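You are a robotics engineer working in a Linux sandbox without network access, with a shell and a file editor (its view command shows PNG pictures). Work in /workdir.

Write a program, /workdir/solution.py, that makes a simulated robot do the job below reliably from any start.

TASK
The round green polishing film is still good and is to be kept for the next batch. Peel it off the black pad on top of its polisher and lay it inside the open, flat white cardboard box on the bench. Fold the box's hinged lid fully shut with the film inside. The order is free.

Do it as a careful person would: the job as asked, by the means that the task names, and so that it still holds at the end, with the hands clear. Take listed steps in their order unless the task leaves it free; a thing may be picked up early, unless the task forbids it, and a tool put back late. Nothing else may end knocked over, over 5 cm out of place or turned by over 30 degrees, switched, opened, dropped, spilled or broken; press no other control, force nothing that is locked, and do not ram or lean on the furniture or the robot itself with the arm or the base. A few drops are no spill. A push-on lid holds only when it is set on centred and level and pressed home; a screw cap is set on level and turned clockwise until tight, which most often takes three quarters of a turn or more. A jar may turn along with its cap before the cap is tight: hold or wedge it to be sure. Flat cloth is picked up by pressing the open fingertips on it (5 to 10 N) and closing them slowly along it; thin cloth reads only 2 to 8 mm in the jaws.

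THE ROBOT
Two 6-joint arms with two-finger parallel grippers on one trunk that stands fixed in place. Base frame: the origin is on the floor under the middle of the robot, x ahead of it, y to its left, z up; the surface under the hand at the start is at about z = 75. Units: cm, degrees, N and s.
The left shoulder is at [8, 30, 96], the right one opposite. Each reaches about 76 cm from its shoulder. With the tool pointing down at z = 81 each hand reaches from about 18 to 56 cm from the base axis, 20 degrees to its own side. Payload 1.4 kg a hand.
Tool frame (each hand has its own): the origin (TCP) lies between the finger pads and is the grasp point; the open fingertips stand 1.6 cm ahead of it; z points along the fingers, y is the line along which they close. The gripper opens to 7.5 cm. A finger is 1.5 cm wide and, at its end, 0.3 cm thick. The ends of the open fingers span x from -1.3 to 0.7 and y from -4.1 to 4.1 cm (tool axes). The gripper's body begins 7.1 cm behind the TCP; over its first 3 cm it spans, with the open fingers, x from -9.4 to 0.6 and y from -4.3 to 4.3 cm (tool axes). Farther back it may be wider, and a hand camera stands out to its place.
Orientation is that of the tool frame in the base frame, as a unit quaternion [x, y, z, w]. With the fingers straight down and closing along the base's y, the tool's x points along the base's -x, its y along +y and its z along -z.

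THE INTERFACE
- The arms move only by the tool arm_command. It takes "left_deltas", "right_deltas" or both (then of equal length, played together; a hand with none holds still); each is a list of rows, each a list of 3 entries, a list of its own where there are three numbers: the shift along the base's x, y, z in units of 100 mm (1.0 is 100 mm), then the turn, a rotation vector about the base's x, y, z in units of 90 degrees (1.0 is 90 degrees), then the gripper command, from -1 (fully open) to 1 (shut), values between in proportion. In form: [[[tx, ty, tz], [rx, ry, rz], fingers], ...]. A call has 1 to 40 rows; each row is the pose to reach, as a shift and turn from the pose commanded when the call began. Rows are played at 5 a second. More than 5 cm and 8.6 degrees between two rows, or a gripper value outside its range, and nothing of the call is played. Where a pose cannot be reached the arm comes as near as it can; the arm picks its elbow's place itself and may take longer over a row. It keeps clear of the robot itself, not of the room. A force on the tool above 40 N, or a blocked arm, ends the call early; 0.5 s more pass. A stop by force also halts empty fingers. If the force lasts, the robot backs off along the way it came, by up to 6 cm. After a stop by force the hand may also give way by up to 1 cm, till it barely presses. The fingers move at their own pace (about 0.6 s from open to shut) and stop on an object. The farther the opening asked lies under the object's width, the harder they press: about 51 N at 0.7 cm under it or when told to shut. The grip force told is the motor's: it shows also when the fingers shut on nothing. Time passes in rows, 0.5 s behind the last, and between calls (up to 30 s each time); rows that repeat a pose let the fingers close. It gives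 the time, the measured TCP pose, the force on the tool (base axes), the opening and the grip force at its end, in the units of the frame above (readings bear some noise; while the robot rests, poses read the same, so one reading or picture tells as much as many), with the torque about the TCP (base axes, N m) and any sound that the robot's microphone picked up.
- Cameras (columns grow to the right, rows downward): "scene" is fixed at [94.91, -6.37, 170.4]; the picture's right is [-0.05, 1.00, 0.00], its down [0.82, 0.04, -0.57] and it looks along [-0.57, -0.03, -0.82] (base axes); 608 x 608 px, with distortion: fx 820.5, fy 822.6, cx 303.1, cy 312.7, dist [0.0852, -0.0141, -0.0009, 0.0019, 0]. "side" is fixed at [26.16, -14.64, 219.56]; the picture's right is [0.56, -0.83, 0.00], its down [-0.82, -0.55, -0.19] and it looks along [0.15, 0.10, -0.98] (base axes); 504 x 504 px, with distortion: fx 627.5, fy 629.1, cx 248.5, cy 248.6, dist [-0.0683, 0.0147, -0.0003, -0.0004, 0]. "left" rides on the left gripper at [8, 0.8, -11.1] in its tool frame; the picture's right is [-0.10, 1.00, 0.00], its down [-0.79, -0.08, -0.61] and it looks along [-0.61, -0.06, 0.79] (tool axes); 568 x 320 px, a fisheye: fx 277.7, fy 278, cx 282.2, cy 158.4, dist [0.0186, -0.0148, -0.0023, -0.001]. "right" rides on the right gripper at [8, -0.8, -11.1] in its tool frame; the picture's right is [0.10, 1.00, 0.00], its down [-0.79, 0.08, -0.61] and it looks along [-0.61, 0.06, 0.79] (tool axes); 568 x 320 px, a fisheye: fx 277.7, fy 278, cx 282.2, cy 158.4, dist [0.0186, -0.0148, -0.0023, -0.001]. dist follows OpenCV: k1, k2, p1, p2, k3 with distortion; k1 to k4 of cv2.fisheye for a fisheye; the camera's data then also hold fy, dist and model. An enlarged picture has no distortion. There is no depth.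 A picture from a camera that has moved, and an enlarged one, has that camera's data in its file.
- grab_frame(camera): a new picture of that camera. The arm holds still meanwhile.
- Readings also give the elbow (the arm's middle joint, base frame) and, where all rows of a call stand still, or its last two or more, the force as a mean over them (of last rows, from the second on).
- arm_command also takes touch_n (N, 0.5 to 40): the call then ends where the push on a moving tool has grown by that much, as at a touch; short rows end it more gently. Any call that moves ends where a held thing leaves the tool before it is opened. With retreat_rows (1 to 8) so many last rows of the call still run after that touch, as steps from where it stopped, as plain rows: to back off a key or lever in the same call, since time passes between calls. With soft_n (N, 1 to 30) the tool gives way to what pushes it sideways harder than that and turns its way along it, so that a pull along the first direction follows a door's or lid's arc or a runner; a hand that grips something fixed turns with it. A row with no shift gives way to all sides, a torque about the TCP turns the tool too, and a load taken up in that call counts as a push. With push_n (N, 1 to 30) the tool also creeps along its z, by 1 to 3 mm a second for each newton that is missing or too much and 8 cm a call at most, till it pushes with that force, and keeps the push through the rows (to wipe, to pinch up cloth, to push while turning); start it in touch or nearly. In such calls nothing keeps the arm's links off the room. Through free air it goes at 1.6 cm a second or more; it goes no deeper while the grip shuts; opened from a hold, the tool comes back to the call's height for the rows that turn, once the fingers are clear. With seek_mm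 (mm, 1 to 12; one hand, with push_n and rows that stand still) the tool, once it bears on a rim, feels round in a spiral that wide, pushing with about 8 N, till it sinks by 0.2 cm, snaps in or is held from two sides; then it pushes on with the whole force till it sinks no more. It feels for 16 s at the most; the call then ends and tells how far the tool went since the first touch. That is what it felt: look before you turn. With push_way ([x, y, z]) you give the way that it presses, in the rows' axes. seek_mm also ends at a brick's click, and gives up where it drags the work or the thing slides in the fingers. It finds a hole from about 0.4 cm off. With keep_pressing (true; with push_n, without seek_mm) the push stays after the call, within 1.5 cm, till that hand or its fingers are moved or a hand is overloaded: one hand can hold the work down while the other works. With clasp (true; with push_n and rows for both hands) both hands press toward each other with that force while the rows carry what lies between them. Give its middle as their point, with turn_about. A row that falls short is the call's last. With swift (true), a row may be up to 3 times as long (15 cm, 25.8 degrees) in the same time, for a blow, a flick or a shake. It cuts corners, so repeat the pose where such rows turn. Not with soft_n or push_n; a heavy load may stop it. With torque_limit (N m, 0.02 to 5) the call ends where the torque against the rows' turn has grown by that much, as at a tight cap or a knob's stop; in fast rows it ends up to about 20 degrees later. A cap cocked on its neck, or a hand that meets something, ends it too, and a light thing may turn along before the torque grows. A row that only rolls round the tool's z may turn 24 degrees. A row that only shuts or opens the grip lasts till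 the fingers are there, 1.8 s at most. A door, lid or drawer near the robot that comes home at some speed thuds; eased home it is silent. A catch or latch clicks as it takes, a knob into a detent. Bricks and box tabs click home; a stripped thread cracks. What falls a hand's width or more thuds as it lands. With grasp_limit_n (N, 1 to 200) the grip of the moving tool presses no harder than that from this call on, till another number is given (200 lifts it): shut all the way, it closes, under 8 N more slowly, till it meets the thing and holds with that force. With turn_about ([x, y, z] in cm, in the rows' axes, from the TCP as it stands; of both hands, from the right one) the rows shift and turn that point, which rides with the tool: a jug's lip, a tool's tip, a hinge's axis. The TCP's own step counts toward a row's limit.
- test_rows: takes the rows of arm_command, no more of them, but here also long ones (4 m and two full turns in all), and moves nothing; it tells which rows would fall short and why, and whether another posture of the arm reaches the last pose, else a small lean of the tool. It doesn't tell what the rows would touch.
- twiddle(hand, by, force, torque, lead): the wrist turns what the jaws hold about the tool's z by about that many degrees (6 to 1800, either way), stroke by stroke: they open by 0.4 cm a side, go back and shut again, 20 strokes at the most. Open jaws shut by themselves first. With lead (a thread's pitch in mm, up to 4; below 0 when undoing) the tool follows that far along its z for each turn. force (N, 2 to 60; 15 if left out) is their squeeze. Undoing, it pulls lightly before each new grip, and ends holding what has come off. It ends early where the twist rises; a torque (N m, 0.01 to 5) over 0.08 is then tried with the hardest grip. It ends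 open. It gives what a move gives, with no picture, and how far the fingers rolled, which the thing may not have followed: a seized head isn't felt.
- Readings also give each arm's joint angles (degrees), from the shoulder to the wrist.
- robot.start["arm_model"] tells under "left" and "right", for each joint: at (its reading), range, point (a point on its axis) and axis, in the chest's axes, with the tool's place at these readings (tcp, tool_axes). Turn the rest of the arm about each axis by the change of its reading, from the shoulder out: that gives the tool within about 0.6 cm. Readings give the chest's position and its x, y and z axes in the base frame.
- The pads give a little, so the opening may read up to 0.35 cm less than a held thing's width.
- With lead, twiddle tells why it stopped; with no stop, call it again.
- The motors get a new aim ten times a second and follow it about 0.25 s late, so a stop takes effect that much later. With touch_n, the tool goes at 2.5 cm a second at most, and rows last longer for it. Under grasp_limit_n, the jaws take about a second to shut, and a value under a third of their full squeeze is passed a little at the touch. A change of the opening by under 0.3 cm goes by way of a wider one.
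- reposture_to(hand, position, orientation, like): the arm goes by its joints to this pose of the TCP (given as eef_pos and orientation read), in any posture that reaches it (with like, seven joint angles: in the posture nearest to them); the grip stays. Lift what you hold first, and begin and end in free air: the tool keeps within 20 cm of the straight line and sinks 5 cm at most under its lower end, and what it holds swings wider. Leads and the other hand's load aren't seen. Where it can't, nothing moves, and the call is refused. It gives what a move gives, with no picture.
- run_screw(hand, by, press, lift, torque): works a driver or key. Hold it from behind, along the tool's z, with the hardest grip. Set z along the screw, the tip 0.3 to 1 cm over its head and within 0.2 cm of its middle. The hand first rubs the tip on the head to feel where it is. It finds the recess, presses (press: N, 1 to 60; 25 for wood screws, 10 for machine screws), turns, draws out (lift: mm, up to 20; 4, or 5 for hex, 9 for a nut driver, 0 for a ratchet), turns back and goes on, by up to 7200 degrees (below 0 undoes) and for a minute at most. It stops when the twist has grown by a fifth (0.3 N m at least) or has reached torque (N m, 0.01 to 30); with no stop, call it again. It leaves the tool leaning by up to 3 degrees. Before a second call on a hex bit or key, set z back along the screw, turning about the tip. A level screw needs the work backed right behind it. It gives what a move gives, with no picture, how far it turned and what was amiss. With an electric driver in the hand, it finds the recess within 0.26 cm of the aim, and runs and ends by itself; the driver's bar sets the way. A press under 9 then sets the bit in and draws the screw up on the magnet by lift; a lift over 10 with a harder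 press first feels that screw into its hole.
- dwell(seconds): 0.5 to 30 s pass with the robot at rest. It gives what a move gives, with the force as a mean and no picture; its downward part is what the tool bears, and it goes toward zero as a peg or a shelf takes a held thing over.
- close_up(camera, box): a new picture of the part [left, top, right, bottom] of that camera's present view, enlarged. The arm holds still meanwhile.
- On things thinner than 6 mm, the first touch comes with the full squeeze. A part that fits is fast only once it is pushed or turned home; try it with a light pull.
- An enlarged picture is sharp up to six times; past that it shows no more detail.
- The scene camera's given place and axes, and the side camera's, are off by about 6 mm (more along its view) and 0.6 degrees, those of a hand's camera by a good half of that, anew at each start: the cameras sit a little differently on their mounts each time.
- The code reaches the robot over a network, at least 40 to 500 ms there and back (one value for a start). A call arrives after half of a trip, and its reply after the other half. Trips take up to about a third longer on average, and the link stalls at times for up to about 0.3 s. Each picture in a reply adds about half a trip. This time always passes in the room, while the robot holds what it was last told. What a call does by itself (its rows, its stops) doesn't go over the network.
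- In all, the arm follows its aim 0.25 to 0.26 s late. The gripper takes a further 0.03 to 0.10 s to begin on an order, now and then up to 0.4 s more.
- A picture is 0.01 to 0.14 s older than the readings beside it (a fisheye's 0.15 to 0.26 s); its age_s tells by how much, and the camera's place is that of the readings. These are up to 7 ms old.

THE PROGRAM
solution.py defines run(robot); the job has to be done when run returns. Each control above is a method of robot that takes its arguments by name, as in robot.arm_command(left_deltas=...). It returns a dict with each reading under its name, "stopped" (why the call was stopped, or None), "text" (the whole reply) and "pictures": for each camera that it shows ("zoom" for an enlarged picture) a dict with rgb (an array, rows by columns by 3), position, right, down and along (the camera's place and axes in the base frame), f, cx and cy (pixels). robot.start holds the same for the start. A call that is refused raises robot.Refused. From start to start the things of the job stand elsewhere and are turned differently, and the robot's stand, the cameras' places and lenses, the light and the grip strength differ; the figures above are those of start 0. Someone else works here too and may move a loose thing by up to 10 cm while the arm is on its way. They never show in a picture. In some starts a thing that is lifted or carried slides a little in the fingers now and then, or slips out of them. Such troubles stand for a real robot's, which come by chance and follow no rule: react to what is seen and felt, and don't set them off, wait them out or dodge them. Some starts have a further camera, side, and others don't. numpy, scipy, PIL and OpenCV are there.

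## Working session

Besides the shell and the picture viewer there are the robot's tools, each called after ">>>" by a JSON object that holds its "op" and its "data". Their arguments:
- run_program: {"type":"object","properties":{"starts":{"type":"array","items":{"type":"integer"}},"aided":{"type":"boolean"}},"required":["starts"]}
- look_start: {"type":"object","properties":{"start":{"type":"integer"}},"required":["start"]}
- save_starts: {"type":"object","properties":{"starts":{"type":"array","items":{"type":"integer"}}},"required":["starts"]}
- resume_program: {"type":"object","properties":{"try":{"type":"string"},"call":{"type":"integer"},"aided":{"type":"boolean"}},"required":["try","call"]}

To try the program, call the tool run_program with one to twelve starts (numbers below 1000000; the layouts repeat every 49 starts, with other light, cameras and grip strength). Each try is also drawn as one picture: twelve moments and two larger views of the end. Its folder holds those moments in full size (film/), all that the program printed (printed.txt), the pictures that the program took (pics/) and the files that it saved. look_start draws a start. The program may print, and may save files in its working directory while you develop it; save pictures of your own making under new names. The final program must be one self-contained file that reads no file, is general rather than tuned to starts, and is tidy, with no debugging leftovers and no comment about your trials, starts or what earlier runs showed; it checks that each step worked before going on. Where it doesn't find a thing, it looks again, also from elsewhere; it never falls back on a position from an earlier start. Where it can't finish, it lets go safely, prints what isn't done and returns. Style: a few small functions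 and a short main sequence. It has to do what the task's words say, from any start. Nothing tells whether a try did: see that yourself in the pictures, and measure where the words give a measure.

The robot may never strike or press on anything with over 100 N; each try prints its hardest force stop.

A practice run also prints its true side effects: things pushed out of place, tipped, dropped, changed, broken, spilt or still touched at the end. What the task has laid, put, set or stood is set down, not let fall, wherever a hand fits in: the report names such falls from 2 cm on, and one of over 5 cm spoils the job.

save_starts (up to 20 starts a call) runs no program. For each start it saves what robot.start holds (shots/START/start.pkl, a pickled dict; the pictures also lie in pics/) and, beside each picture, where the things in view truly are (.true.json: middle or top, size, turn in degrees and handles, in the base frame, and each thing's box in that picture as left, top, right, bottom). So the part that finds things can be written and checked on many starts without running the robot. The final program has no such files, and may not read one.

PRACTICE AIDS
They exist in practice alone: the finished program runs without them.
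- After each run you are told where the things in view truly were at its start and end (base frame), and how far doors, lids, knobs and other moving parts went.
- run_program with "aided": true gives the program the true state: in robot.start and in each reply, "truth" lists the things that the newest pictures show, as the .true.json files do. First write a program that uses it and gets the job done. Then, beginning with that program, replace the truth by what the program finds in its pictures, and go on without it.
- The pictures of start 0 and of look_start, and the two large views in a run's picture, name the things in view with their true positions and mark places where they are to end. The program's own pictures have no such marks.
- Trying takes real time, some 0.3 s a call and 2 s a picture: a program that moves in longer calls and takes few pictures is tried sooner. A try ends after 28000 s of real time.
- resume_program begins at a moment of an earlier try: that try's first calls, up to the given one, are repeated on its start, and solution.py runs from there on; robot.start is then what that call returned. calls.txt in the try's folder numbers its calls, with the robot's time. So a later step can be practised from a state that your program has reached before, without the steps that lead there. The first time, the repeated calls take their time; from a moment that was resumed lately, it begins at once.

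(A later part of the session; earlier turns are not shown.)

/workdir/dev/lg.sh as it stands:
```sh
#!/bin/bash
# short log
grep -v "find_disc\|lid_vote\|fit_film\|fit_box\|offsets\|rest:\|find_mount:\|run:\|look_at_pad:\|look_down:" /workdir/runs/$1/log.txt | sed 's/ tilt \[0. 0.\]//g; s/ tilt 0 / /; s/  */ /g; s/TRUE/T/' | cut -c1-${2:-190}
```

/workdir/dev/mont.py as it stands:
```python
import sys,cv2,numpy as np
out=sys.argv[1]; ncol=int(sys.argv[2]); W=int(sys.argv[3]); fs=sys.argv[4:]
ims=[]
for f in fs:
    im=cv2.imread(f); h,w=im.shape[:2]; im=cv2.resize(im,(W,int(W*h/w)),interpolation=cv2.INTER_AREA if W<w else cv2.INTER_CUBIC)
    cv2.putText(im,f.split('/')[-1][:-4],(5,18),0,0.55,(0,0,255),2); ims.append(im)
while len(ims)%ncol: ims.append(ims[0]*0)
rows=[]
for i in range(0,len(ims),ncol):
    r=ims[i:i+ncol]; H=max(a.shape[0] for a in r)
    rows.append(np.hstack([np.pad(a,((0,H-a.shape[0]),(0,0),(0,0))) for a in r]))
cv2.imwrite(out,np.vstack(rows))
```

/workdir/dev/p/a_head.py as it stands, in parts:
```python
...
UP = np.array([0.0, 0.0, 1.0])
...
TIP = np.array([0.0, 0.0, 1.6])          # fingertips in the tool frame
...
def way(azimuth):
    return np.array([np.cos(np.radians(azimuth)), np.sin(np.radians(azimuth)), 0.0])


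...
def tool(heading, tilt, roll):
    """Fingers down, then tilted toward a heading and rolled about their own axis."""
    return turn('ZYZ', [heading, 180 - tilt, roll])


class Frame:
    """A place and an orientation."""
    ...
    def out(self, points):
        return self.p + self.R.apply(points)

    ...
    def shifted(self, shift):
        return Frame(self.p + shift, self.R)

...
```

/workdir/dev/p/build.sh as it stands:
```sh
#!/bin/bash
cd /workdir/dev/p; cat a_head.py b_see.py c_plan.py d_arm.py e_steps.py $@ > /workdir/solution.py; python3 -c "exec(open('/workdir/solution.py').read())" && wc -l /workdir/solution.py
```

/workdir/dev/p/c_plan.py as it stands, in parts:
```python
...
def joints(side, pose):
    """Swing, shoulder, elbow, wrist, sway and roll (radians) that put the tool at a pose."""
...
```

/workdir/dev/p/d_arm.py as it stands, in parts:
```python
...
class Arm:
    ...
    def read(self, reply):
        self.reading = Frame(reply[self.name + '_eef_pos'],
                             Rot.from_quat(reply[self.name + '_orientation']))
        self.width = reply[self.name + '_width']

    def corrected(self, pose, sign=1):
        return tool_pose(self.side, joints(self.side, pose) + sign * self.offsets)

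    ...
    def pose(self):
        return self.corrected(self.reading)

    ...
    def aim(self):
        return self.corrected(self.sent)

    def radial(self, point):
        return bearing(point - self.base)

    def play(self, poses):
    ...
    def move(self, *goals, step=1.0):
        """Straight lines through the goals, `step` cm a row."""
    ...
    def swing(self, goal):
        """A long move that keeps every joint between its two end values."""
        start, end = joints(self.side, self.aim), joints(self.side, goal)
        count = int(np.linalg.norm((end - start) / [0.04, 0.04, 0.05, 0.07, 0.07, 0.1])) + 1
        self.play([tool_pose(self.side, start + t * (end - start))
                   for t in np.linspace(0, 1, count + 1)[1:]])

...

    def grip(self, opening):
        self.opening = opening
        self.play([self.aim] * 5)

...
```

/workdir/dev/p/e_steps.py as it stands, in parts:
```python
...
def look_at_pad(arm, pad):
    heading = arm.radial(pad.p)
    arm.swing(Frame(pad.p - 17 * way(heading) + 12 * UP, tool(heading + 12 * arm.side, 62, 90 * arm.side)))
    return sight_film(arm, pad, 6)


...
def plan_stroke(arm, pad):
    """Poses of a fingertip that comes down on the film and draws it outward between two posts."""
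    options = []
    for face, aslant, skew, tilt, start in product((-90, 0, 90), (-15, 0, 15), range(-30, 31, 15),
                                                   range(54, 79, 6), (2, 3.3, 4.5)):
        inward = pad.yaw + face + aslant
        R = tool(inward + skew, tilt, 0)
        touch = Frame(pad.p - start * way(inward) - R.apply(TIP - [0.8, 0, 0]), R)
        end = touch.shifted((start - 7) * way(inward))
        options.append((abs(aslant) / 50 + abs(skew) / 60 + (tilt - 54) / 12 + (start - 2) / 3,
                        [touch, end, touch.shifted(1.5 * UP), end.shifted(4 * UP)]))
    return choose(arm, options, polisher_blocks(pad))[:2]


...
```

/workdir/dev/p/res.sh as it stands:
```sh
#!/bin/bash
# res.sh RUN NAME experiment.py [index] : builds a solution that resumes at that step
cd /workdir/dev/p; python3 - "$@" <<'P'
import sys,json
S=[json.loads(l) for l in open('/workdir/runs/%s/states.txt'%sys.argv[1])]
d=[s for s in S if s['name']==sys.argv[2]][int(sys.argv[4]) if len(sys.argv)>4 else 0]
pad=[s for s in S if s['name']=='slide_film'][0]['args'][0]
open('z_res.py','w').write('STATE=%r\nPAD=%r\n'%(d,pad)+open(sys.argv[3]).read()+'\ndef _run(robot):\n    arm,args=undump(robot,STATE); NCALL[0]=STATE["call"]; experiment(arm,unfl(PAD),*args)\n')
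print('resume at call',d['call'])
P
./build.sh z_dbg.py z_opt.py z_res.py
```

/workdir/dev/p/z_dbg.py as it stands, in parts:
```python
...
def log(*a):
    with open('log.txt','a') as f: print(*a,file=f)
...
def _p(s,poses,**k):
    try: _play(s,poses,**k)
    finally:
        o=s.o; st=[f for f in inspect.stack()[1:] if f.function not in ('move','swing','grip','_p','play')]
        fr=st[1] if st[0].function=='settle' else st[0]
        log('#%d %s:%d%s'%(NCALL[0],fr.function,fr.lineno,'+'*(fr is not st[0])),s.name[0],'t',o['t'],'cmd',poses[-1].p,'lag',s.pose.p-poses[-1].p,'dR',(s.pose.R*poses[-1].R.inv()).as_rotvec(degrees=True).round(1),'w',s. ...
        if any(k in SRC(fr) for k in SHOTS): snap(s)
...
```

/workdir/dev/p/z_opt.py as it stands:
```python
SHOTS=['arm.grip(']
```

```bash
cd /workdir/dev/p; sed -i 's/R.apply(TIP - \[0.8, 0, 0\])/R.apply(TIP + [0.7, 0, 0])/' e_steps.py
cat > x_stroke.py <<'E'
SHOTS=[]
def experiment(arm,pad,_):
    outward=-way(pad.yaw); film=look_at_pad(arm,pad)
    for tilt,opening,depth,step in ((72,0,.6,.3),(72,3,.6,.3),(72,3,1.5,.3),(72,0,1.5,.1),(72,0,1.5,.8),(72,3,3,.3),(72,1,1.5,.3),(72,0,1.5,.3)):
        R=tool(pad.yaw,tilt,0); back=(film.p-pad.p)@outward>2.3
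        for sign in ([-1] if back else [])+[1]:
            touch=Frame(pad.p+(2.5 if sign>0 else 5.5)*outward-R.apply(TIP+[.7,0,0]),R); stroke=sign*outward*4
            arm.opening=opening; arm.swing(touch.shifted(9*UP+6*outward)); arm.move(touch.shifted(4*UP+2*outward),touch.shifted(1.5*UP))
            arm.move(touch.shifted(-depth*UP),step=.3); a=arm.pose.out(TIP+[.7,0,0])
            arm.move(touch.shifted(stroke-depth*UP),step=step); b=arm.pose.out(TIP+[.7,0,0]); F=arm.o[arm.name+'_wrist_force']
            arm.move(touch.shifted(stroke-sign*.8*outward+3*UP),step=.5); arm.move(touch.shifted(9*UP+6*outward)); arm.opening=0
            new=look_at_pad(arm,pad); log('EXP',tilt,opening,depth,step,sign,'tip from',a-pad.p,'to',b-pad.p,'film moved',new.p-film.p,'at',new.p-pad.p,'F',F); film=new
E
./res.sh 016_start0 slide_film x_stroke.py
```

```text
resume at call 18
800 /workdir/solution.py
```

>>> {"op": "resume_program", "data": {"try": "016_start0", "call": 18, "aided": true}}

```text
start 0: the program ran to its end; ended at 163 s after 39 calls; force stops 0; side effects: none; picture: runs/017_start0/film.png
truly, at the start (base frame, cm): polishing film middle [71.8, -6.9, 101.9]; lapping film box middle [44.7, -15.1, 75.7], turned -11.0 degrees; film box lid middle [46.7, -4.2, 82.3], turned to 125.0 degrees (shut 0.0, open 125.0); start key middle [55.4, 36.2, 87.0], slid to -0.0 (shut 0.0, open 0.1); waste water tub middle [51.0, -38.5, 80.0], turned -90.0 degrees; mains switch middle [53.4, 33.4, 78.5], turned to 12.0 degrees (shut -12.0, open 12.0); clear key middle [55.4, 38.4, 87.0], slid to -0.0 (shut 0.0, open 0.1); short-tailed cable coil middle [37.4, 42.3, 76.1], turned -90.0 degrees; down key middle [55.4, 42.9, 87.0], slid to -0.0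 (shut 0.0, open 0.1); up key middle [55.4, 45.1, 87.0], slid to -0.0 (shut 0.0, open 0.1); mains switch middle [53.9, -15.2, 78.5], turned to 12.0 degrees (shut -12.0, open 12.0); mode key middle [55.4, 47.4, 87.0], slid to -0.0 (shut 0.0, open 0.1); start key middle [55.9, -12.5, 87.0], slid to -0.0 (shut 0.0, open 0.1); bottle cap middle [56.3, 11.7, 90.2], turned -70.0 degrees; masking tape roll middle [59.4, 22.3, 76.0], turned -60.0 degrees; front right clamp lever middle [59.7, 32.4, 104.3], turned to 112.0 degrees (shut 0.0, open 115.0)
truly, at the end (base frame, cm): polishing film middle [54.0, -3.2, 81.2]; lapping film box middle [44.7, -15.1, 75.7], turned -11.0 degrees; film box lid middle [46.7, -4.2, 82.3], turned to 125.0 degrees (shut 0.0, open 125.0); front right clamp lever middle [61.9, -17.9, 104.3], turned to 0.0 degrees (shut 0.0, open 115.0); front left clamp lever middle [61.4, 3.6, 104.3], turned to 0.0 degrees (shut 0.0, open 115.0); rubber polishing pad middle [71.9, -6.9, 101.6], turned -90.0 degrees; platen crank middle [71.1, -7.2, 100.0], turned to -0.0 degrees (shut 0.0, open 360.0); platen middle [71.8, -6.9, 100.8], turned to 0.0 degrees (shut 0.0, open 360.0); back right clamp lever middle [80.1, -18.1, 104.3], turned to 0.0 degrees (shut 0.0, open 115.0); start key middle [55.9, -12.5, 87.0], slid to -0.0 (shut 0.0, open 0.1); clear key middle [55.9, -10.3, 87.0], slid to -0.0 (shut 0.0, open 0.1); jog key middle [56.0, -8.0, 87.0], slid to -0.0 (shut 0.0, open 0.1); down key middle [56.0, -5.8, 87.0], slid to -0.0 (shut 0.0, open 0.1); short-tailed cable coil middle [37.4, 42.3, 76.1], turned -90.0 degrees; up key middle [56.0, -3.5, 87.0], slid to -0.0 (shut 0.0, open 0.1); mode key middle [56.1, -1.3, 87.0], slid to -0.0 (shut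 0.0, open 0.1)
truly, parts that move: film box lid turns from 0 (shut) to 125 (open) degrees: 125 at the start, 125 to 125 on the way, 125 at the end; start key slides from 0 (shut) to 1 (open) mm: -0 at the start, -0 to -0 on the way, -0 at the end; mains switch turns from -12 (shut) to 12 (open) degrees: 12 at the start, 12 to 12 on the way, 12 at the end; clear key slides from 0 (shut) to 1 (open) mm: -0 at the start, -0 to -0 on the way, -0 at the end; down key slides from 0 (shut) to 1 (open) mm: -0 at the start, -0 to -0 on the way, -0 at the end; up key slides from 0 (shut) to 1 (open) mm: -0 at the start, -0 to -0 on the way, -0 at the end; mains switch turns from -12 (shut) to 12 (open) degrees: 12 at the start, 12 to 12 on the way, 12 at the end; mode key slides from 0 (shut) to 1 (open) mm: -0 at the start, -0 to -0 on the way, -0 at the end
<run_path>.GiveUp: the film is not on its pad
```

```bash
cd /workdir/runs; d=$(ls -d 0* | tail -1); echo $d; grep "EXP\|Error\|GiveUp" $d/log.txt
```

```text
017_start0
EXP 72 0 0.6 0.3 1 tip from [-2.54  0.2   1.08] to [-5.61  0.04  0.82] film moved [-2.39 -0.1   0.05] at [-2.4   0.04  0.14] F [7.1, 2.3, 2.0]
EXP 72 3 0.6 0.3 -1 tip from [-5.43  0.19  0.86] to [-1.55  0.44  1.18] film moved [ 2.35  0.08 -0.04] at [-0.05  0.11  0.1 ] F [-11.8, -4.1, -1.3]
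EXP 72 3 0.6 0.3 1 tip from [-2.58  0.18  1.08] to [-5.61 -0.08  0.84] film moved [-2.4  -0.38  0.05] at [-2.44 -0.27  0.15] F [8.9, 3.4, 3.0]
    new=look_at_pad(arm,pad); log('EXP',tilt,opening,depth,step,sign,'tip from',a-pad.p,'to',b-pad.p,'film moved',new.p-film.p,'at',new.p-pad.p,'F',F); film=new
    raise GiveUp('the film is not on its pad')
<run_path>.GiveUp: the film is not on its pad
```

```bash
cd /workdir/runs; /workdir/dev/lg.sh 017_start0 | tail -22 | cut -c1-150; ls 017_start0/film; cd 017_start0/film; python3 /workdir/dev/mont.py /workdir/dev/m.png 3 600 $(ls | tail -6); cd /workdir/runs/015_start0/pics;  python3 /workdir/dev/mont.py /workdir/dev/m1.png 2 700 026_right.png 027_zoom.png
```

```text
#51 experiment:794 r t 146.9 cmd [ 66.12 -6.18 101.79] lag [0.2 0.19 2.22] dR [ 1.4 -2.6 -0.1] w 2.97 F [4.7 1.9 4. ]
#52 experiment:795 r t 150.7 cmd [ 70.12 -6.23 101.79] lag [-0.15 0.57 2.47] dR [ 1.7 -3.2 0.3] w 2.99 F [-6.2 -2.5 0.9]
#53 experiment:796 r t 153.8 cmd [ 69.32 -6.22 106.29] lag [ 0.16 0.31 -0.93] dR [-0.1 0.5 0.2] w 2.98 F [ 4.1 1.7 -0.1]
#54 experiment:796 r t 156.9 cmd [ 60.12 -6.12 112.29] lag [ 0.22 0.09 -1.62] dR [-0.6 1.5 0.3] w 2.98 F [-1.3 -2.7 -3.9]
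Traceback (most recent call last):
 File "solution.py", line 780, in run
 try: _run(robot)
 ~~~~^^^^^^^
 File "solution.py", line 800, in _run
 arm,args=undump(robot,STATE); NCALL[0]=STATE["call"]; experiment(arm,unfl(PAD),*args)
 ~~~~~~~~~~^^^^^^^^^^^^^^^^^^^^^
 File "solution.py", line 797, in experiment
 new=look_at_pad(arm,pad); log('EXP',tilt,opening,depth,step,sign,'tip from',a-pad.p,'to',b-pad.p,'film moved',new.p-film.p,'at',new.p-pad.p,'F',F); f
 File "solution.py", line 534, in look_at_pad
 return sight_film(arm, pad, 6)
 File "solution.py", line 761, in f
 r=fn(*a,**k); log(' #%d %s ->'%(NCALL[0],name),show(r),tru() if truth else ''); return r
 File "solution.py", line 482, in sight_film
 raise GiveUp('the film is not on its pad')
<run_path>.GiveUp: the film is not on its pad

END T film [54.0, -3.2, 81.2] top 87.3 box [44.7, -15.1, 75.7] yaw -11.0 hinge 79 lid 125.0
00_0s.png
01_17s.png
02_31s.png
03_45s.png
04_61s.png
05_74s.png
06_88s.png
07_100s.png
08_114s.png
09_134s.png
10_154s.png
11_163s.png
```

View /workdir/dev/m.png

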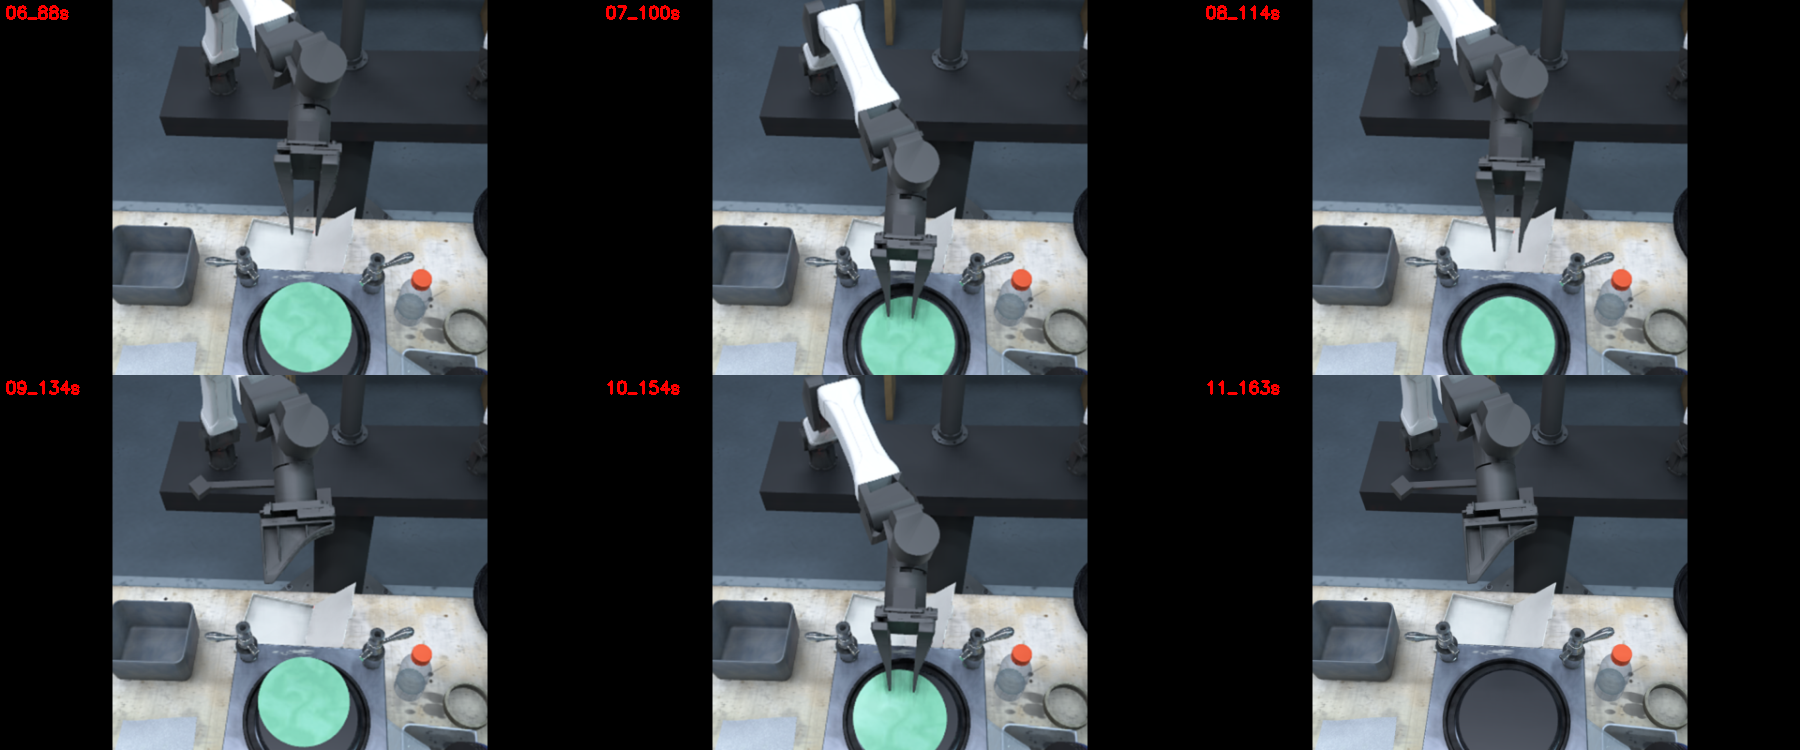

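View /workdir/dev/m1.png

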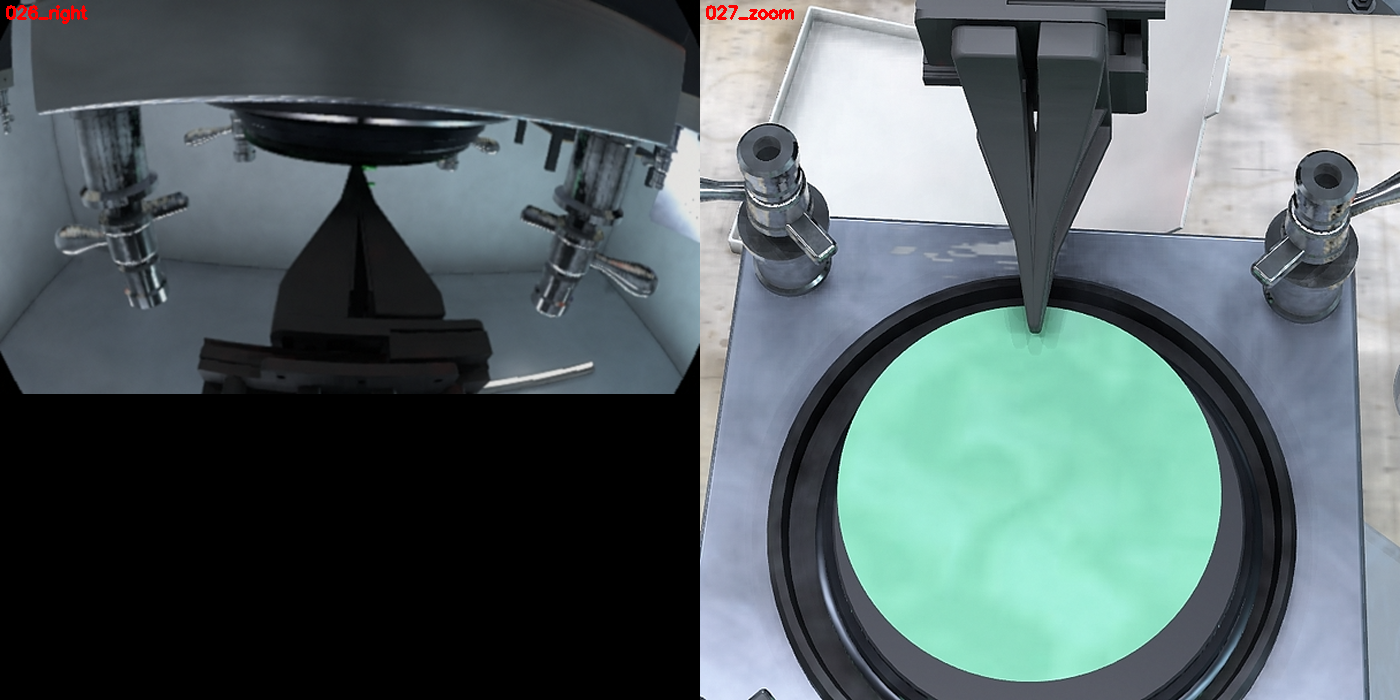

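```bash
cd /workdir/dev/p
python3 - <<'E'
def sub(f,a,b):
    s=open(f).read(); assert s.count(a)==1,(f,a,s.count(a)); open(f,'w').write(s.replace(a,b))
sub('d_arm.py','''    def grip(''','''    def press(self, lead):
        """Come down until something holds the hand `lead` cm above its aim."""
        for _ in range(6):
            short = lead - (self.pose.p[2] - self.aim.p[2])
            if short < 0.15:
                return
            self.move(self.aim.shifted(-short * UP), step=0.3)

    def grip(''')
sub('z_dbg.py',"st[0].function=='settle'","st[0].function in ('settle','press')")
E
cat > x_stroke.py <<'E'
SHOTS=[]
def experiment(arm,pad,_):
    outward=-way(pad.yaw); film=look_at_pad(arm,pad)
    for tilt,lead,step in ((72,1.1,.3),(72,1.4,.3),(72,1.8,.3),(66,1.4,.3),(78,1.4,.3),(72,1.4,.12),(72,1.4,.7),(72,2.3,.3)):
        R=tool(pad.yaw,tilt,0); back=(film.p-pad.p)@outward>1.5
        for sign in ([-1] if back else [])+[1]:
            touch=Frame(pad.p+(2.5 if sign>0 else 5.5)*outward-R.apply(TIP+[.7,0,0]),R); stroke=sign*outward*4
            arm.swing(touch.shifted(9*UP+6*outward)); arm.move(touch.shifted(4*UP+2*outward),touch.shifted(1.5*UP))
            arm.move(touch,step=.3); arm.press(lead if sign>0 else 1.3); a=arm.pose.out(TIP+[.7,0,0]); l0=arm.pose.p[2]-arm.aim.p[2]
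            arm.move(arm.aim.shifted(stroke),step=step if sign>0 else .3); b=arm.pose.out(TIP+[.7,0,0]); l1=arm.pose.p[2]-arm.aim.p[2]; F=arm.o[arm.name+'_wrist_force']
            arm.move(touch.shifted(stroke-sign*.8*outward+4*UP),step=.5); arm.move(touch.shifted(9*UP+6*outward))
            new=look_at_pad(arm,pad); log('EXP',tilt,lead,step,sign,'lags %.1f %.1f'%(l0,l1),'tip',(a-pad.p)[::2],(b-pad.p)[::2],'film moved',(new.p-film.p)[:2],'at',(new.p-pad.p)[:2]); film=new
E
./res.sh 016_start0 slide_film x_stroke.py
```

```text
resume at call 18
808 /workdir/solution.py
```

>>> {"op": "resume_program", "data": {"try": "016_start0", "call": 18}}

```text
start 0: the program ran to its end; ended at 442 s after 141 calls; force stops 0; side effects: none; picture: runs/018_start0/film.png
truly, at the start (base frame, cm): polishing film middle [71.8, -6.9, 101.9]; lapping film box middle [44.7, -15.1, 75.7], turned -11.0 degrees; film box lid middle [46.7, -4.2, 82.3], turned to 125.0 degrees (shut 0.0, open 125.0); start key middle [55.4, 36.2, 87.0], slid to -0.0 (shut 0.0, open 0.1); waste water tub middle [51.0, -38.5, 80.0], turned -90.0 degrees; mains switch middle [53.4, 33.4, 78.5], turned to 12.0 degrees (shut -12.0, open 12.0); clear key middle [55.4, 38.4, 87.0], slid to -0.0 (shut 0.0, open 0.1); short-tailed cable coil middle [37.4, 42.3, 76.1], turned -90.0 degrees; down key middle [55.4, 42.9, 87.0], slid to -0.0 (shut 0.0, open 0.1); up key middle [55.4, 45.1, 87.0], slid to -0.0 (shut 0.0, open 0.1); mains switch middle [53.9, -15.2, 78.5], turned to 12.0 degrees (shut -12.0, open 12.0); mode key middle [55.4, 47.4, 87.0], slid to -0.0 (shut 0.0, open 0.1); start key middle [55.9, -12.5, 87.0], slid to -0.0 (shut 0.0, open 0.1); bottle cap middle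 [56.3, 11.7, 90.2], turned -70.0 degrees; masking tape roll middle [59.4, 22.3, 76.0], turned -60.0 degrees; front right clamp lever middle [59.7, 32.4, 104.3], turned to 112.0 degrees (shut 0.0, open 115.0)
truly, at the end (base frame, cm): polishing film middle [69.5, -4.4, 101.9]; lapping film box middle [44.7, -15.1, 75.7], turned -11.0 degrees; film box lid middle [46.7, -4.2, 82.3], turned to 125.0 degrees (shut 0.0, open 125.0); front right clamp lever middle [61.9, -17.9, 104.3], turned to 0.0 degrees (shut 0.0, open 115.0); front left clamp lever middle [61.4, 3.6, 104.3], turned to 0.0 degrees (shut 0.0, open 115.0); rubber polishing pad middle [71.8, -7.0, 101.6], turned -90.0 degrees; platen middle [71.8, -6.9, 100.8], turned to 0.0 degrees (shut 0.0, open 360.0); back right clamp lever middle [80.1, -18.1, 104.3], turned to 0.0 degrees (shut 0.0, open 115.0); start key middle [55.9, -12.5, 87.0], slid to -0.0 (shut 0.0, open 0.1); clear key middle [55.9, -10.3, 87.0], slid to -0.0 (shut 0.0, open 0.1); jog key middle [56.0, -8.0, 87.0], slid to -0.0 (shut 0.0, open 0.1); down key middle [56.0, -5.8, 87.0], slid to -0.0 (shut 0.0, open 0.1); short-tailed cable coil middle [37.4, 42.3, 76.1], turned -90.0 degrees; up key middle [56.0, -3.5, 87.0], slid to -0.0 (shut 0.0, open 0.1); mode key middle [56.1, -1.3, 87.0], slid to -0.0 (shut 0.0, open 0.1); second fibre polisher middle [68.6, -7.2, 91.2], turned -91.0 degrees
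truly, parts that move: film box lid turns from 0 (shut) to 125 (open) degrees: 125 at the start, 125 to 125 on the way, 125 at the end; start key slides from 0 (shut) to 1 (open) mm: -0 at the start, -0 to -0 on the way, -0 at the end; mains switch turns from -12 (shut) to 12 (open) degrees: 12 at the start, 12 to 12 on the way, 12 at the end; clear key slides from 0 (shut) to 1 (open) mm: -0 at the start, -0 to -0 on the way, -0 at the end; down key slides from 0 (shut) to 1 (open) mm: -0 at the start, -0 to -0 on the way, -0 at the end; up key slides from 0 (shut) to 1 (open) mm: -0 at the start, -0 to -0 on the way, -0 at the end; mains switch turns from -12 (shut) to 12 (open) degrees: 12 at the start, 12 to 12 on the way, 12 at the end; mode key slides from 0 (shut) to 1 (open) mm: -0 at the start, -0 to -0 on the way, -0 at the end
```

```bash
cd /workdir/runs; d=$(ls -d 0* | tail -1); echo $d; grep "^EXP\|^.*GiveUp:" $d/log.txt
```

```text
018_start0
EXP 72 1.1 0.3 1 lags 1.1 0.8 tip [-2.62  1.09] [-5.77  0.82] film moved [-2.44 -0.03] at [-2.46  0.08]
EXP 72 1.4 0.3 -1 lags 1.2 1.6 tip [-5.51  0.88] [-1.51  1.23] film moved [ 3.14 -0.47] at [ 0.68 -0.39]
EXP 72 1.4 0.3 1 lags 1.3 0.8 tip [-2.66  1.33] [-5.8   0.83] film moved [-2.61  0.02] at [-1.93 -0.37]
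EXP 72 1.8 0.3 -1 lags 1.2 1.2 tip [-5.7   1.17] [-1.68  1.22] film moved [ 3.51 -0.51] at [ 1.58 -0.88]
EXP 72 1.8 0.3 1 lags 1.7 1.4 tip [-2.45  1.07] [-5.55  0.81] film moved [-2.56  0.07] at [-0.98 -0.81]
EXP 66 1.4 0.3 1 lags 2.5 12.3 tip [-2.11  2.61] [-4.65 12.73] film moved [-2.06  4.94] at [-3.04  4.13]
EXP 78 1.4 0.3 -1 lags 1.2 1.3 tip [-5.53  0.77] [-1.6   0.96] film moved [1.9  0.25] at [-1.14  4.38]
EXP 78 1.4 0.3 1 lags 1.5 1.1 tip [-2.42  1.09] [-5.6   0.72] film moved [-1.76 -0.59] at [-2.9  3.8]
EXP 72 1.4 0.12 -1 lags 1.3 1.6 tip [-5.51  0.85] [-1.49  1.22] film moved [1.84 0.08] at [-1.06  3.88]
EXP 72 1.4 0.12 1 lags 1.4 1.0 tip [-2.55  1.12] [-5.68  0.82] film moved [-1.92 -0.4 ] at [-2.98  3.48]
EXP 72 1.4 0.7 -1 lags 1.2 1.6 tip [-5.49  0.87] [-1.61  1.24] film moved [1.77 0.23] at [-1.21  3.71]
EXP 72 1.4 0.7 1 lags 1.4 1.1 tip [-2.52  1.11] [-5.72  0.82] film moved [-1.65 -0.58] at [-2.86  3.13]
EXP 72 2.3 0.3 -1 lags 1.2 1.6 tip [-5.56  0.86] [-1.56  1.2 ] film moved [2.33 0.24] at [-0.53  3.37]
EXP 72 2.3 0.3 1 lags 2.3 2.0 tip [-2.27  1.01] [-5.37  0.78] film moved [-1.78 -0.31] at [-2.31  3.06]
```

```bash
cd /workdir/runs; /workdir/dev/lg.sh 018_start0 260 | grep -B14 "^EXP 66"
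```

```text
#61 experiment:802 r t 172.8 cmd [ 69.12 -6.22 103.29] lag [-0.15 0.05 1.1 ] dR [ 0.5 -0.7 -0.1] w 0.0 F [0.5 1. 1.7]
#62 experiment:802+ r t 174.4 cmd [ 69.12 -6.22 102.59] lag [0.02 0.15 1.73] dR [ 0.9 -1.6 -0.2] w 0.0 F [-2.7 -0.9 3. ]
#63 experiment:803 r t 178.2 cmd [ 65.12 -6.17 102.59] lag [ 0.89 -0.12 1.44] dR [ 1.3 -2.7 -0.4] w 0.0 F [6.3 2.9 1.9]
#64 experiment:804 r t 181.2 cmd [ 65.92 -6.18 107.29] lag [ 0.02 -0.16 0.34] dR [ 0. -0.4 -0.3] w 0.0 F [-9.5 -4.8 -4.6]
#65 experiment:804 r t 183.3 cmd [ 63.12 -6.15 112.29] lag [ 0.43 -0.15 -1.33] dR [-0.3 1. 0.1] w 0.0 F [-0.9 -0.5 -2.8]
 #68 sight_film -> <[ 71.94 -7.07 102.23] yaw -0.4 tilt [0.2 0.1]> 
EXP 72 1.8 0.3 1 lags 1.7 1.4 tip [-2.45 1.07] [-5.55 0.81] film moved [-2.56 0.07] at [-0.98 -0.81]
#69 experiment:801 r t 197.1 cmd [ 63.25 -6.15 112.42] lag [ 0.03 0.24 -1.24] dR [-0.9 1.6 0.3] w 0.0 F [5.2 3. 1.6]
#70 experiment:801 r t 200.5 cmd [ 69.25 -6.22 104.92] lag [-0.41 0.08 -0.77] dR [-0.1 0.5 -0.1] w 0.0 F [ 3.9 2.5 -0.6]
#71 experiment:802 r t 202.5 cmd [ 69.25 -6.22 103.42] lag [0.31 0.42 2.53] dR [ 1.9 -3.6 -0.1] w 0.0 F [-3.4 -0.5 2.5]
#72 experiment:803 r t 206.3 cmd [ 65.25 -6.18 103.42] lag [ 1.5 -0.12 12.28] dR [ 9.2 -18.5 -1.5] w 0.0 F [-6.1 -4.4 6.6]
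#73 experiment:804 r t 209.1 cmd [ 66.05 -6.18 107.42] lag [ 0.02 -0.16 0.29] dR [-0. -0.3 -0.4] w 0.0 F [1.8 0.9 1. ]
#74 experiment:804 r t 211.4 cmd [ 63.25 -6.15 112.42] lag [ 0.23 -0.11 -0.71] dR [-0.2 0.6 0.2] w 0.0 F [8.2 4.4 2.4]
 #77 sight_film -> <[ 69.89 -2.13 102.29] yaw 0.7 tilt [0. 0.5]> 
EXP 66 1.4 0.3 1 lags 2.5 12.3 tip [-2.11 2.61] [-4.65 12.73] film moved [-2.06 4.94] at [-3.04 4.13]
```

```bash
cd /workdir/runs; ls 018_start0/film; /workdir/dev/lg.sh 018_start0 260 | grep "experiment:801" | awk '{print $1,$5,$7,$8,$9,$10,$11,$12,$13,$14,$15}' | cut -c1-70 | paste - - ; cd 018_start0/film; python3 /workdir/dev/mont.py /workdir/dev/m.png 3 600 $(ls | sed -n 5,7p)
```

```text
00_51s.png
01_74s.png
02_94s.png
03_108s.png
04_134s.png
05_161s.png
06_197s.png
07_238s.png
08_282s.png
09_322s.png
10_384s.png
11_442s.png
#22 61.1 [ 63.12 -6.15 112.29] lag [-0.46 0.02 0.08] dR	#23 64.4 [ 69.12 -6.22 104.79] lag [-0.44 0.08 0.31] dR
#31 87.2 [ 60.12 -6.12 112.29] lag [-0.13 -0.37 0.09] dR	#32 90.5 [ 66.12 -6.18 104.79] lag [-0.34 -0.06 0.12] dR
#41 115.0 [ 63.12 -6.15 112.29] lag [-0.26 0.09 0.19] dR	#42 118.4 [ 69.12 -6.22 104.79] lag [-0.41 0.01 0.42] dR
#50 140.6 [ 60.12 -6.12 112.29] lag [-0.08 -0.22 0.29] dR	#51 143.8 [ 66.12 -6.18 104.79] lag [-0.42 -0.03 0.12] dR
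#59 167.3 [ 63.12 -6.15 112.29] lag [-0.4 0.02 0.23] dR	#60 170.5 [ 69.12 -6.22 104.79] lag [-0.3 0.06 0.24] dR
#69 197.1 [ 63.25 -6.15 112.42] lag [ 0.03 0.24 -1.24]	#70 200.5 [ 69.25 -6.22 104.92] lag [-0.41 0.08 -0.77] dR
#78 224.4 [ 60. -6.12 112.14] lag [-0.19 -0.28 0.31] dR	#79 227.7 [ 66. -6.18 104.64] lag [-0.37 -0.01 -0.1 ]
#88 251.8 [ 63. -6.15 112.14] lag [-0.32 -0. 0.31] dR	#89 255.2 [ 69. -6.22 104.64] lag [-0.24 0.03 0.47] dR
#98 278.7 [ 60.12 -6.12 112.29] lag [-0.13 -0.15 0.33] dR	#99 282.1 [ 66.12 -6.18 104.79] lag [-0.36 -0.11 0.22] dR
#109 307.2 [ 63.12 -6.15 112.29] lag [-0.29 0.1 0.07] dR	#110 310.4 [ 69.12 -6.22 104.79] lag [-0.26 0.06 0.35] dR
#119 337.7 [ 60.12 -6.12 112.29] lag [-0.23 -0.33 -0.09] dR	#120 340.9 [ 66.12 -6.18 104.79] lag [-0.21 -0.03 0.03] dR
#129 365.3 [ 63.12 -6.15 112.29] lag [-0.21 -0. 0.46] dR	#130 368.5 [ 69.12 -6.22 104.79] lag [-0.4 -0.02 0.14] dR
#139 390.2 [ 60.12 -6.12 112.29] lag [-0.17 -0.41 0.25] dR	#140 393.5 [ 66.12 -6.18 104.79] lag [-0.26 -0.13 0.21] dR
#149 418.0 [ 63.12 -6.15 112.29] lag [-0.41 0.01 0.1 ]	#150 421.1 [ 69.12 -6.22 104.79] lag [-0.36 0.01 0.26] dR
```

View /workdir/dev/m.png

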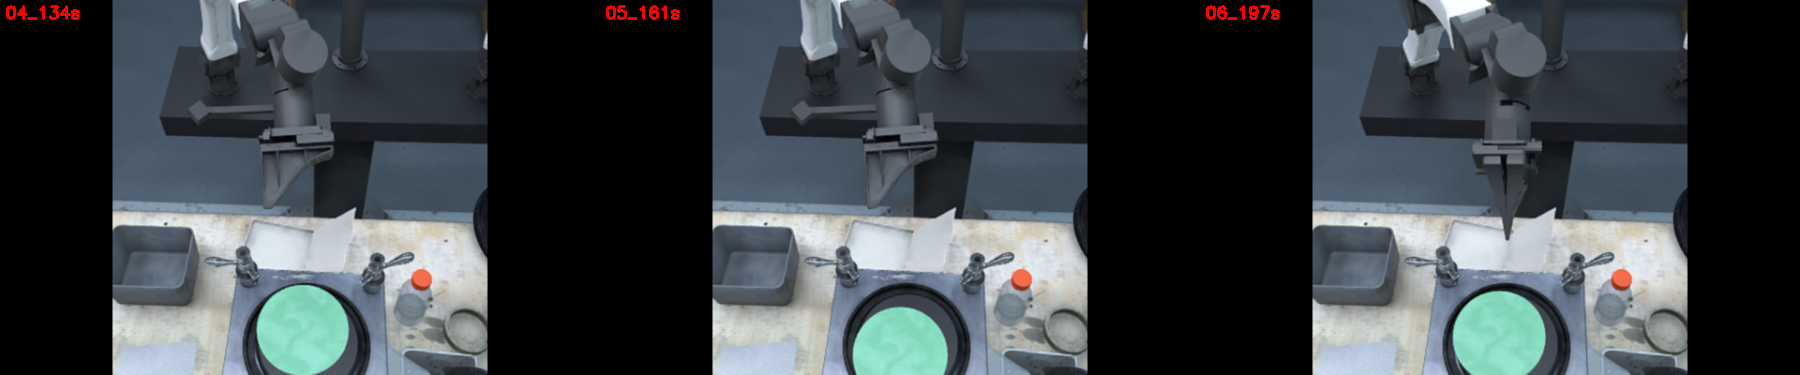

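```bash
cd /workdir/dev/p; cat > x_osc.py <<'E'
SHOTS=[]
def experiment(arm,pad,_):
    outward=-way(pad.yaw); arm.sent=Frame(pad.p - 17 * way(arm.radial(pad.p)) + 12 * UP, tool(arm.radial(pad.p) + 12 * arm.side, 62, 90 * arm.side)); arm.sent=arm.corrected(arm.sent,-1)
    def J(tag):
        log('J',tag,'t',arm.o['t'],'want',np.degrees(joints(arm.side,arm.sent)).round(1),'is',np.degrees(joints(arm.side,arm.reading)).round(1),arm.o[arm.name+'_joint angles'],'lag',arm.pose.p-arm.aim.p)
    def hold(n):
        for i in range(n): arm.play([arm.aim]); J('hold')
    R=tool(pad.yaw,66,0); touch=Frame(pad.p+2.5*outward-R.apply(TIP+[.7,0,0]),R)
    arm.swing(touch.shifted(9*UP+6*outward)); J('swing'); hold(5)
    arm.move(touch.shifted(4*UP+2*outward),touch.shifted(1.5*UP)); J('move'); hold(5)
    for k in (1,2,3):
        arm.move(touch.shifted(4*UP-k*.6*outward)); J('far%d'%k); hold(3)
E
./res.sh 016_start0 slide_film x_osc.py; grep -n "^6[6-9] \|^7[0-3] " /workdir/runs/018_start0/calls.txt
```

```text
resume at call 18
808 /workdir/solution.py
66:66 188.4 s arm_command
67:67 188.9 s grab_frame
68:68 189.7 s close_up
69:69 197.1 s arm_command
70:70 200.5 s arm_command
71:71 202.5 s arm_command
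72:72 206.3 s arm_command
73:73 209.1 s arm_command
```

>>> {"op": "resume_program", "data": {"try": "018_start0", "call": 68}}

```text
start 0: the program ran to its end; ended at 223 s after 24 calls; force stops 0; side effects: film green is still touched; picture: runs/019_start0/film.png
truly, at the start (base frame, cm): polishing film middle [71.8, -6.9, 101.9]; lapping film box middle [44.7, -15.1, 75.7], turned -11.0 degrees; film box lid middle [46.7, -4.2, 82.3], turned to 125.0 degrees (shut 0.0, open 125.0); start key middle [55.4, 36.2, 87.0], slid to -0.0 (shut 0.0, open 0.1); waste water tub middle [51.0, -38.5, 80.0], turned -90.0 degrees; mains switch middle [53.4, 33.4, 78.5], turned to 12.0 degrees (shut -12.0, open 12.0); clear key middle [55.4, 38.4, 87.0], slid to -0.0 (shut 0.0, open 0.1); short-tailed cable coil middle [37.4, 42.3, 76.1], turned -90.0 degrees; down key middle [55.4, 42.9, 87.0], slid to -0.0 (shut 0.0, open 0.1); up key middle [55.4, 45.1, 87.0], slid to -0.0 (shut 0.0, open 0.1); mains switch middle [53.9, -15.2, 78.5], turned to 12.0 degrees (shut -12.0, open 12.0); mode key middle [55.4, 47.4, 87.0], slid to -0.0 (shut 0.0, open 0.1); start key middle [55.9, -12.5, 87.0], slid to -0.0 (shut 0.0, open 0.1); bottle cap middle [56.3, 11.7, 90.2], turned -70.0 degrees; masking tape roll middle [59.4, 22.3, 76.0], turned -60.0 degrees; front right clamp lever middle [59.7, 32.4, 104.3], turned to 112.0 degrees (shut 0.0, open 115.0)
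truly, at the end (base frame, cm): polishing film middle [72.0, -6.1, 101.9]; lapping film box middle [44.7, -15.1, 75.7], turned -11.0 degrees; film box lid middle [46.7, -4.2, 82.3], turned to 125.0 degrees (shut 0.0, open 125.0); platen crank middle [71.1, -7.2, 100.0], turned to -0.0 degrees (shut 0.0, open 360.0); platen middle [71.8, -6.9, 100.8], turned to 0.0 degrees (shut 0.0, open 360.0); rubber polishing pad middle [72.7, -6.6, 101.6], turned -89.0 degrees; front right clamp lever middle [61.9, -17.9, 104.3], turned to 0.0 degrees (shut 0.0, open 115.0); front left clamp lever middle [61.4, 3.6, 104.3], turned to 0.0 degrees (shut 0.0, open 115.0); second fibre polisher middle [68.6, -7.2, 91.2], turned -91.0 degrees; back right clamp lever middle [80.1, -18.1, 104.3], turned to 0.0 degrees (shut 0.0, open 115.0); back left clamp lever middle [80.8, 3.4, 104.3], turned to 0.0 degrees (shut 0.0, open 115.0); mode key middle [56.1, -1.3, 87.0], slid to -0.0 (shut 0.0, open 0.1); bottle cap middle [56.3, 11.7, 90.2], turned -70.0 degrees; short-tailed cable coil middle [37.4, 42.3, 76.1], turned -90.0 degrees; mains switch middle [53.9, -15.2, 78.5], turned to 12.0 degrees (shut -12.0, open 12.0); clear plastic bag middle [74.3, 8.9, 82.4]
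truly, parts that move: film box lid turns from 0 (shut) to 125 (open) degrees: 125 at the start, 125 to 125 on the way, 125 at the end; start key slides from 0 (shut) to 1 (open) mm: -0 at the start, -0 to -0 on the way, -0 at the end; mains switch turns from -12 (shut) to 12 (open) degrees: 12 at the start, 12 to 12 on the way, 12 at the end; clear key slides from 0 (shut) to 1 (open) mm: -0 at the start, -0 to -0 on the way, -0 at the end; down key slides from 0 (shut) to 1 (open) mm: -0 at the start, -0 to -0 on the way, -0 at the end; up key slides from 0 (shut) to 1 (open) mm: -0 at the start, -0 to -0 on the way, -0 at the end; mains switch turns from -12 (shut) to 12 (open) degrees: 12 at the start, 12 to 12 on the way, 12 at the end; mode key slides from 0 (shut) to 1 (open) mm: -0 at the start, -0 to -0 on the way, -0 at the end
```

```bash
cd /workdir/runs; d=$(ls -d 0* | tail -1); echo $d; grep "^J\|^.*GiveUp:\|!!" $d/log.txt | sed 's/  */ /g'
```

```text
019_start0
J swing t 192.3 want [ 26.7 37.9 7.2 153.5 25.5 12.4] is [ 26.8 33.5 0. 158.5 25.1 12.1] [26.9, 54.5, 0.0, 17.9, 52.6, 115.2, 12.0] lag [-0.05 0.26 -1.29]
J hold t 193.5 want [ 26.7 37.9 7.2 153.5 25.5 12.4] is [ 26.8 35.3 2.8 156.3 25.2 12. ] [26.9, 54.2, 0.0, 17.6, 52.0, 115.2, 12.0] lag [-0. 0.26 -0.53]
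J hold t 194.7 want [ 26.7 37.9 7.2 153.5 25.5 12.4] is [ 26.9 35.9 4.2 155.7 25.2 12. ] [26.9, 54.2, 0.0, 17.9, 52.0, 115.2, 12.0] lag [-0.02 0.27 -0.75]
J hold t 195.8 want [ 26.7 37.9 7.2 153.5 25.5 12.4] is [ 26.9 35.6 3.8 156. 25.3 12. ] [26.9, 54.1, 0.0, 18.0, 52.0, 115.2, 12.0] lag [-0.01 0.27 -0.84]
J hold t 197.0 want [ 26.7 37.9 7.2 153.5 25.5 12.4] is [ 26.9 35.7 4. 155.8 25.2 12. ] [26.9, 54.1, 0.0, 18.1, 52.0, 115.2, 12.0] lag [-0.01 0.26 -0.84]
J hold t 198.2 want [ 26.7 37.9 7.2 153.5 25.5 12.4] is [ 26.9 35.8 4.3 155.7 25.2 12. ] [26.8, 54.1, 0.0, 18.1, 52.0, 115.2, 12.0] lag [-0.01 0.25 -0.84]
J move t 201.4 want [ 23.6 24.8 1.4 145.7 22.8 10.9] is [ 23.8 25.7 1.4 145.7 23.2 11. ] [23.8, 62.8, 0.0, 18.3, 40.3, 113.2, 11.0] lag [-0.16 0. 0.93]
J hold t 202.5 want [ 23.6 24.8 1.4 145.7 22.8 10.9] is [ 23.8 25. 0. 145.4 23.1 11.1] [23.8, 62.8, 0.0, 18.2, 39.3, 113.2, 11.0] lag [0.04 0.12 1.33]
J hold t 203.7 want [ 23.6 24.8 1.4 145.7 22.8 10.9] is [ 23.8 27.3 4.6 142.9 23.2 11. ] [23.8, 62.8, 0.0, 18.2, 39.2, 113.2, 11.0] lag [0.03 0.11 1.33]
J hold t 204.8 want [ 23.6 24.8 1.4 145.7 22.8 10.9] is [ 23.8 27. 4.1 143.1 23.2 11. ] [23.8, 62.8, 0.0, 18.2, 39.2, 113.2, 11.0] lag [0.05 0.12 1.33]
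J hold t 206.0 want [ 23.6 24.8 1.4 145.7 22.8 10.9] is [ 23.8 26.7 3.6 143.4 23.2 11. ] [23.8, 62.8, 0.0, 18.3, 39.2, 113.2, 11.0] lag [0.06 0.12 1.33]
J hold t 207.3 want [ 23.6 24.8 1.4 145.7 22.8 10.9] is [ 23.8 26.9 3.8 143.3 23.2 11. ] [23.8, 62.8, 0.0, 18.3, 39.1, 113.2, 11.0] lag [0.06 0.11 1.33]
J far1 t 208.9 want [ 23.4 27. 1.4 147.8 22.6 10.8] is [ 23.6 28.1 0. 147.2 23. 10.9] [23.6, 60.4, 0.0, 16.9, 41.8, 113.0, 10.9] lag [-0.11 0.11 2.39]
J hold t 210.2 want [ 23.4 27. 1.4 147.8 22.6 10.8] is [ 23.6 29.6 0. 144.3 23.6 10.9] [23.6, 59.5, 0.0, 15.7, 39.5, 113.5, 10.8] lag [0.13 0.05 5.11]
J hold t 211.3 want [ 23.4 27. 1.4 147.8 22.6 10.8] is [ 23.6 28. 2.5 147. 23.3 10.8] [23.6, 61.5, 0.0, 17.2, 42.8, 113.4, 10.8] lag [-0.12 -0.01 0.57]
J hold t 212.5 want [ 23.4 27. 1.4 147.8 22.6 10.8] is [ 23.6 27. 0. 148. 23.1 10.8] [23.6, 61.6, 0.0, 16.6, 42.8, 113.2, 10.8] lag [-0.07 0.05 0.95]
J far2 t 214.1 want [ 23.1 26.7 1.4 147.4 22.3 10.6] is [ 23.4 24.8 0. 149.3 23. 10.8] [23.4, 64.4, 0.0, 15.5, 44.6, 112.9, 10.8] lag [-0.17 0.17 -1.74]
J hold t 215.3 want [ 23.1 26.7 1.4 147.4 22.3 10.6] is [ 23.4 25. 0. 148.6 23. 10.8] [23.4, 64.2, 0.0, 15.4, 44.0, 112.9, 10.8] lag [-0.03 0.2 -1.22]
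J hold t 216.4 want [ 23.1 26.7 1.4 147.4 22.3 10.6] is [ 23.4 25. 0. 148.6 22.9 10.8] [23.4, 64.2, 0.0, 15.4, 44.0, 112.9, 10.8] lag [-0.03 0.19 -1.22]
J hold t 217.7 want [ 23.1 26.7 1.4 147.4 22.3 10.6] is [ 23.4 25. 0. 148.6 22.9 10.8] [23.4, 64.1, 0.0, 15.4, 44.0, 112.9, 10.8] lag [-0.02 0.17 -1.22]
J far3 t 219.5 want [ 22.8 26.4 1.4 147.1 22.1 10.5] is [ 23.1 24.8 0. 148.5 22.6 10.7] [23.1, 64.2, 0.0, 15.9, 43.6, 112.6, 10.7] lag [-0.08 0.17 -1.31]
J hold t 220.6 want [ 22.8 26.4 1.4 147.1 22.1 10.5] is [ 23.1 25.1 0. 147.1 22.6 10.6] [23.1, 63.8, 0.0, 16.0, 42.2, 112.6, 10.7] lag [ 0.18 0.28 -0.53]
J hold t 221.8 want [ 22.8 26.4 1.4 147.1 22.1 10.5] is [ 23.1 25.1 0. 147.1 22.6 10.6] [23.1, 63.8, 0.0, 16.1, 42.2, 112.6, 10.7] lag [ 0.18 0.27 -0.53]
J hold t 223.0 want [ 22.8 26.4 1.4 147.1 22.1 10.5] is [ 23.1 25.1 0. 147.1 22.6 10.6] [23.1, 63.8, 0.0, 16.1, 42.2, 112.6, 10.7] lag [ 0.18 0.27 -0.53]
```

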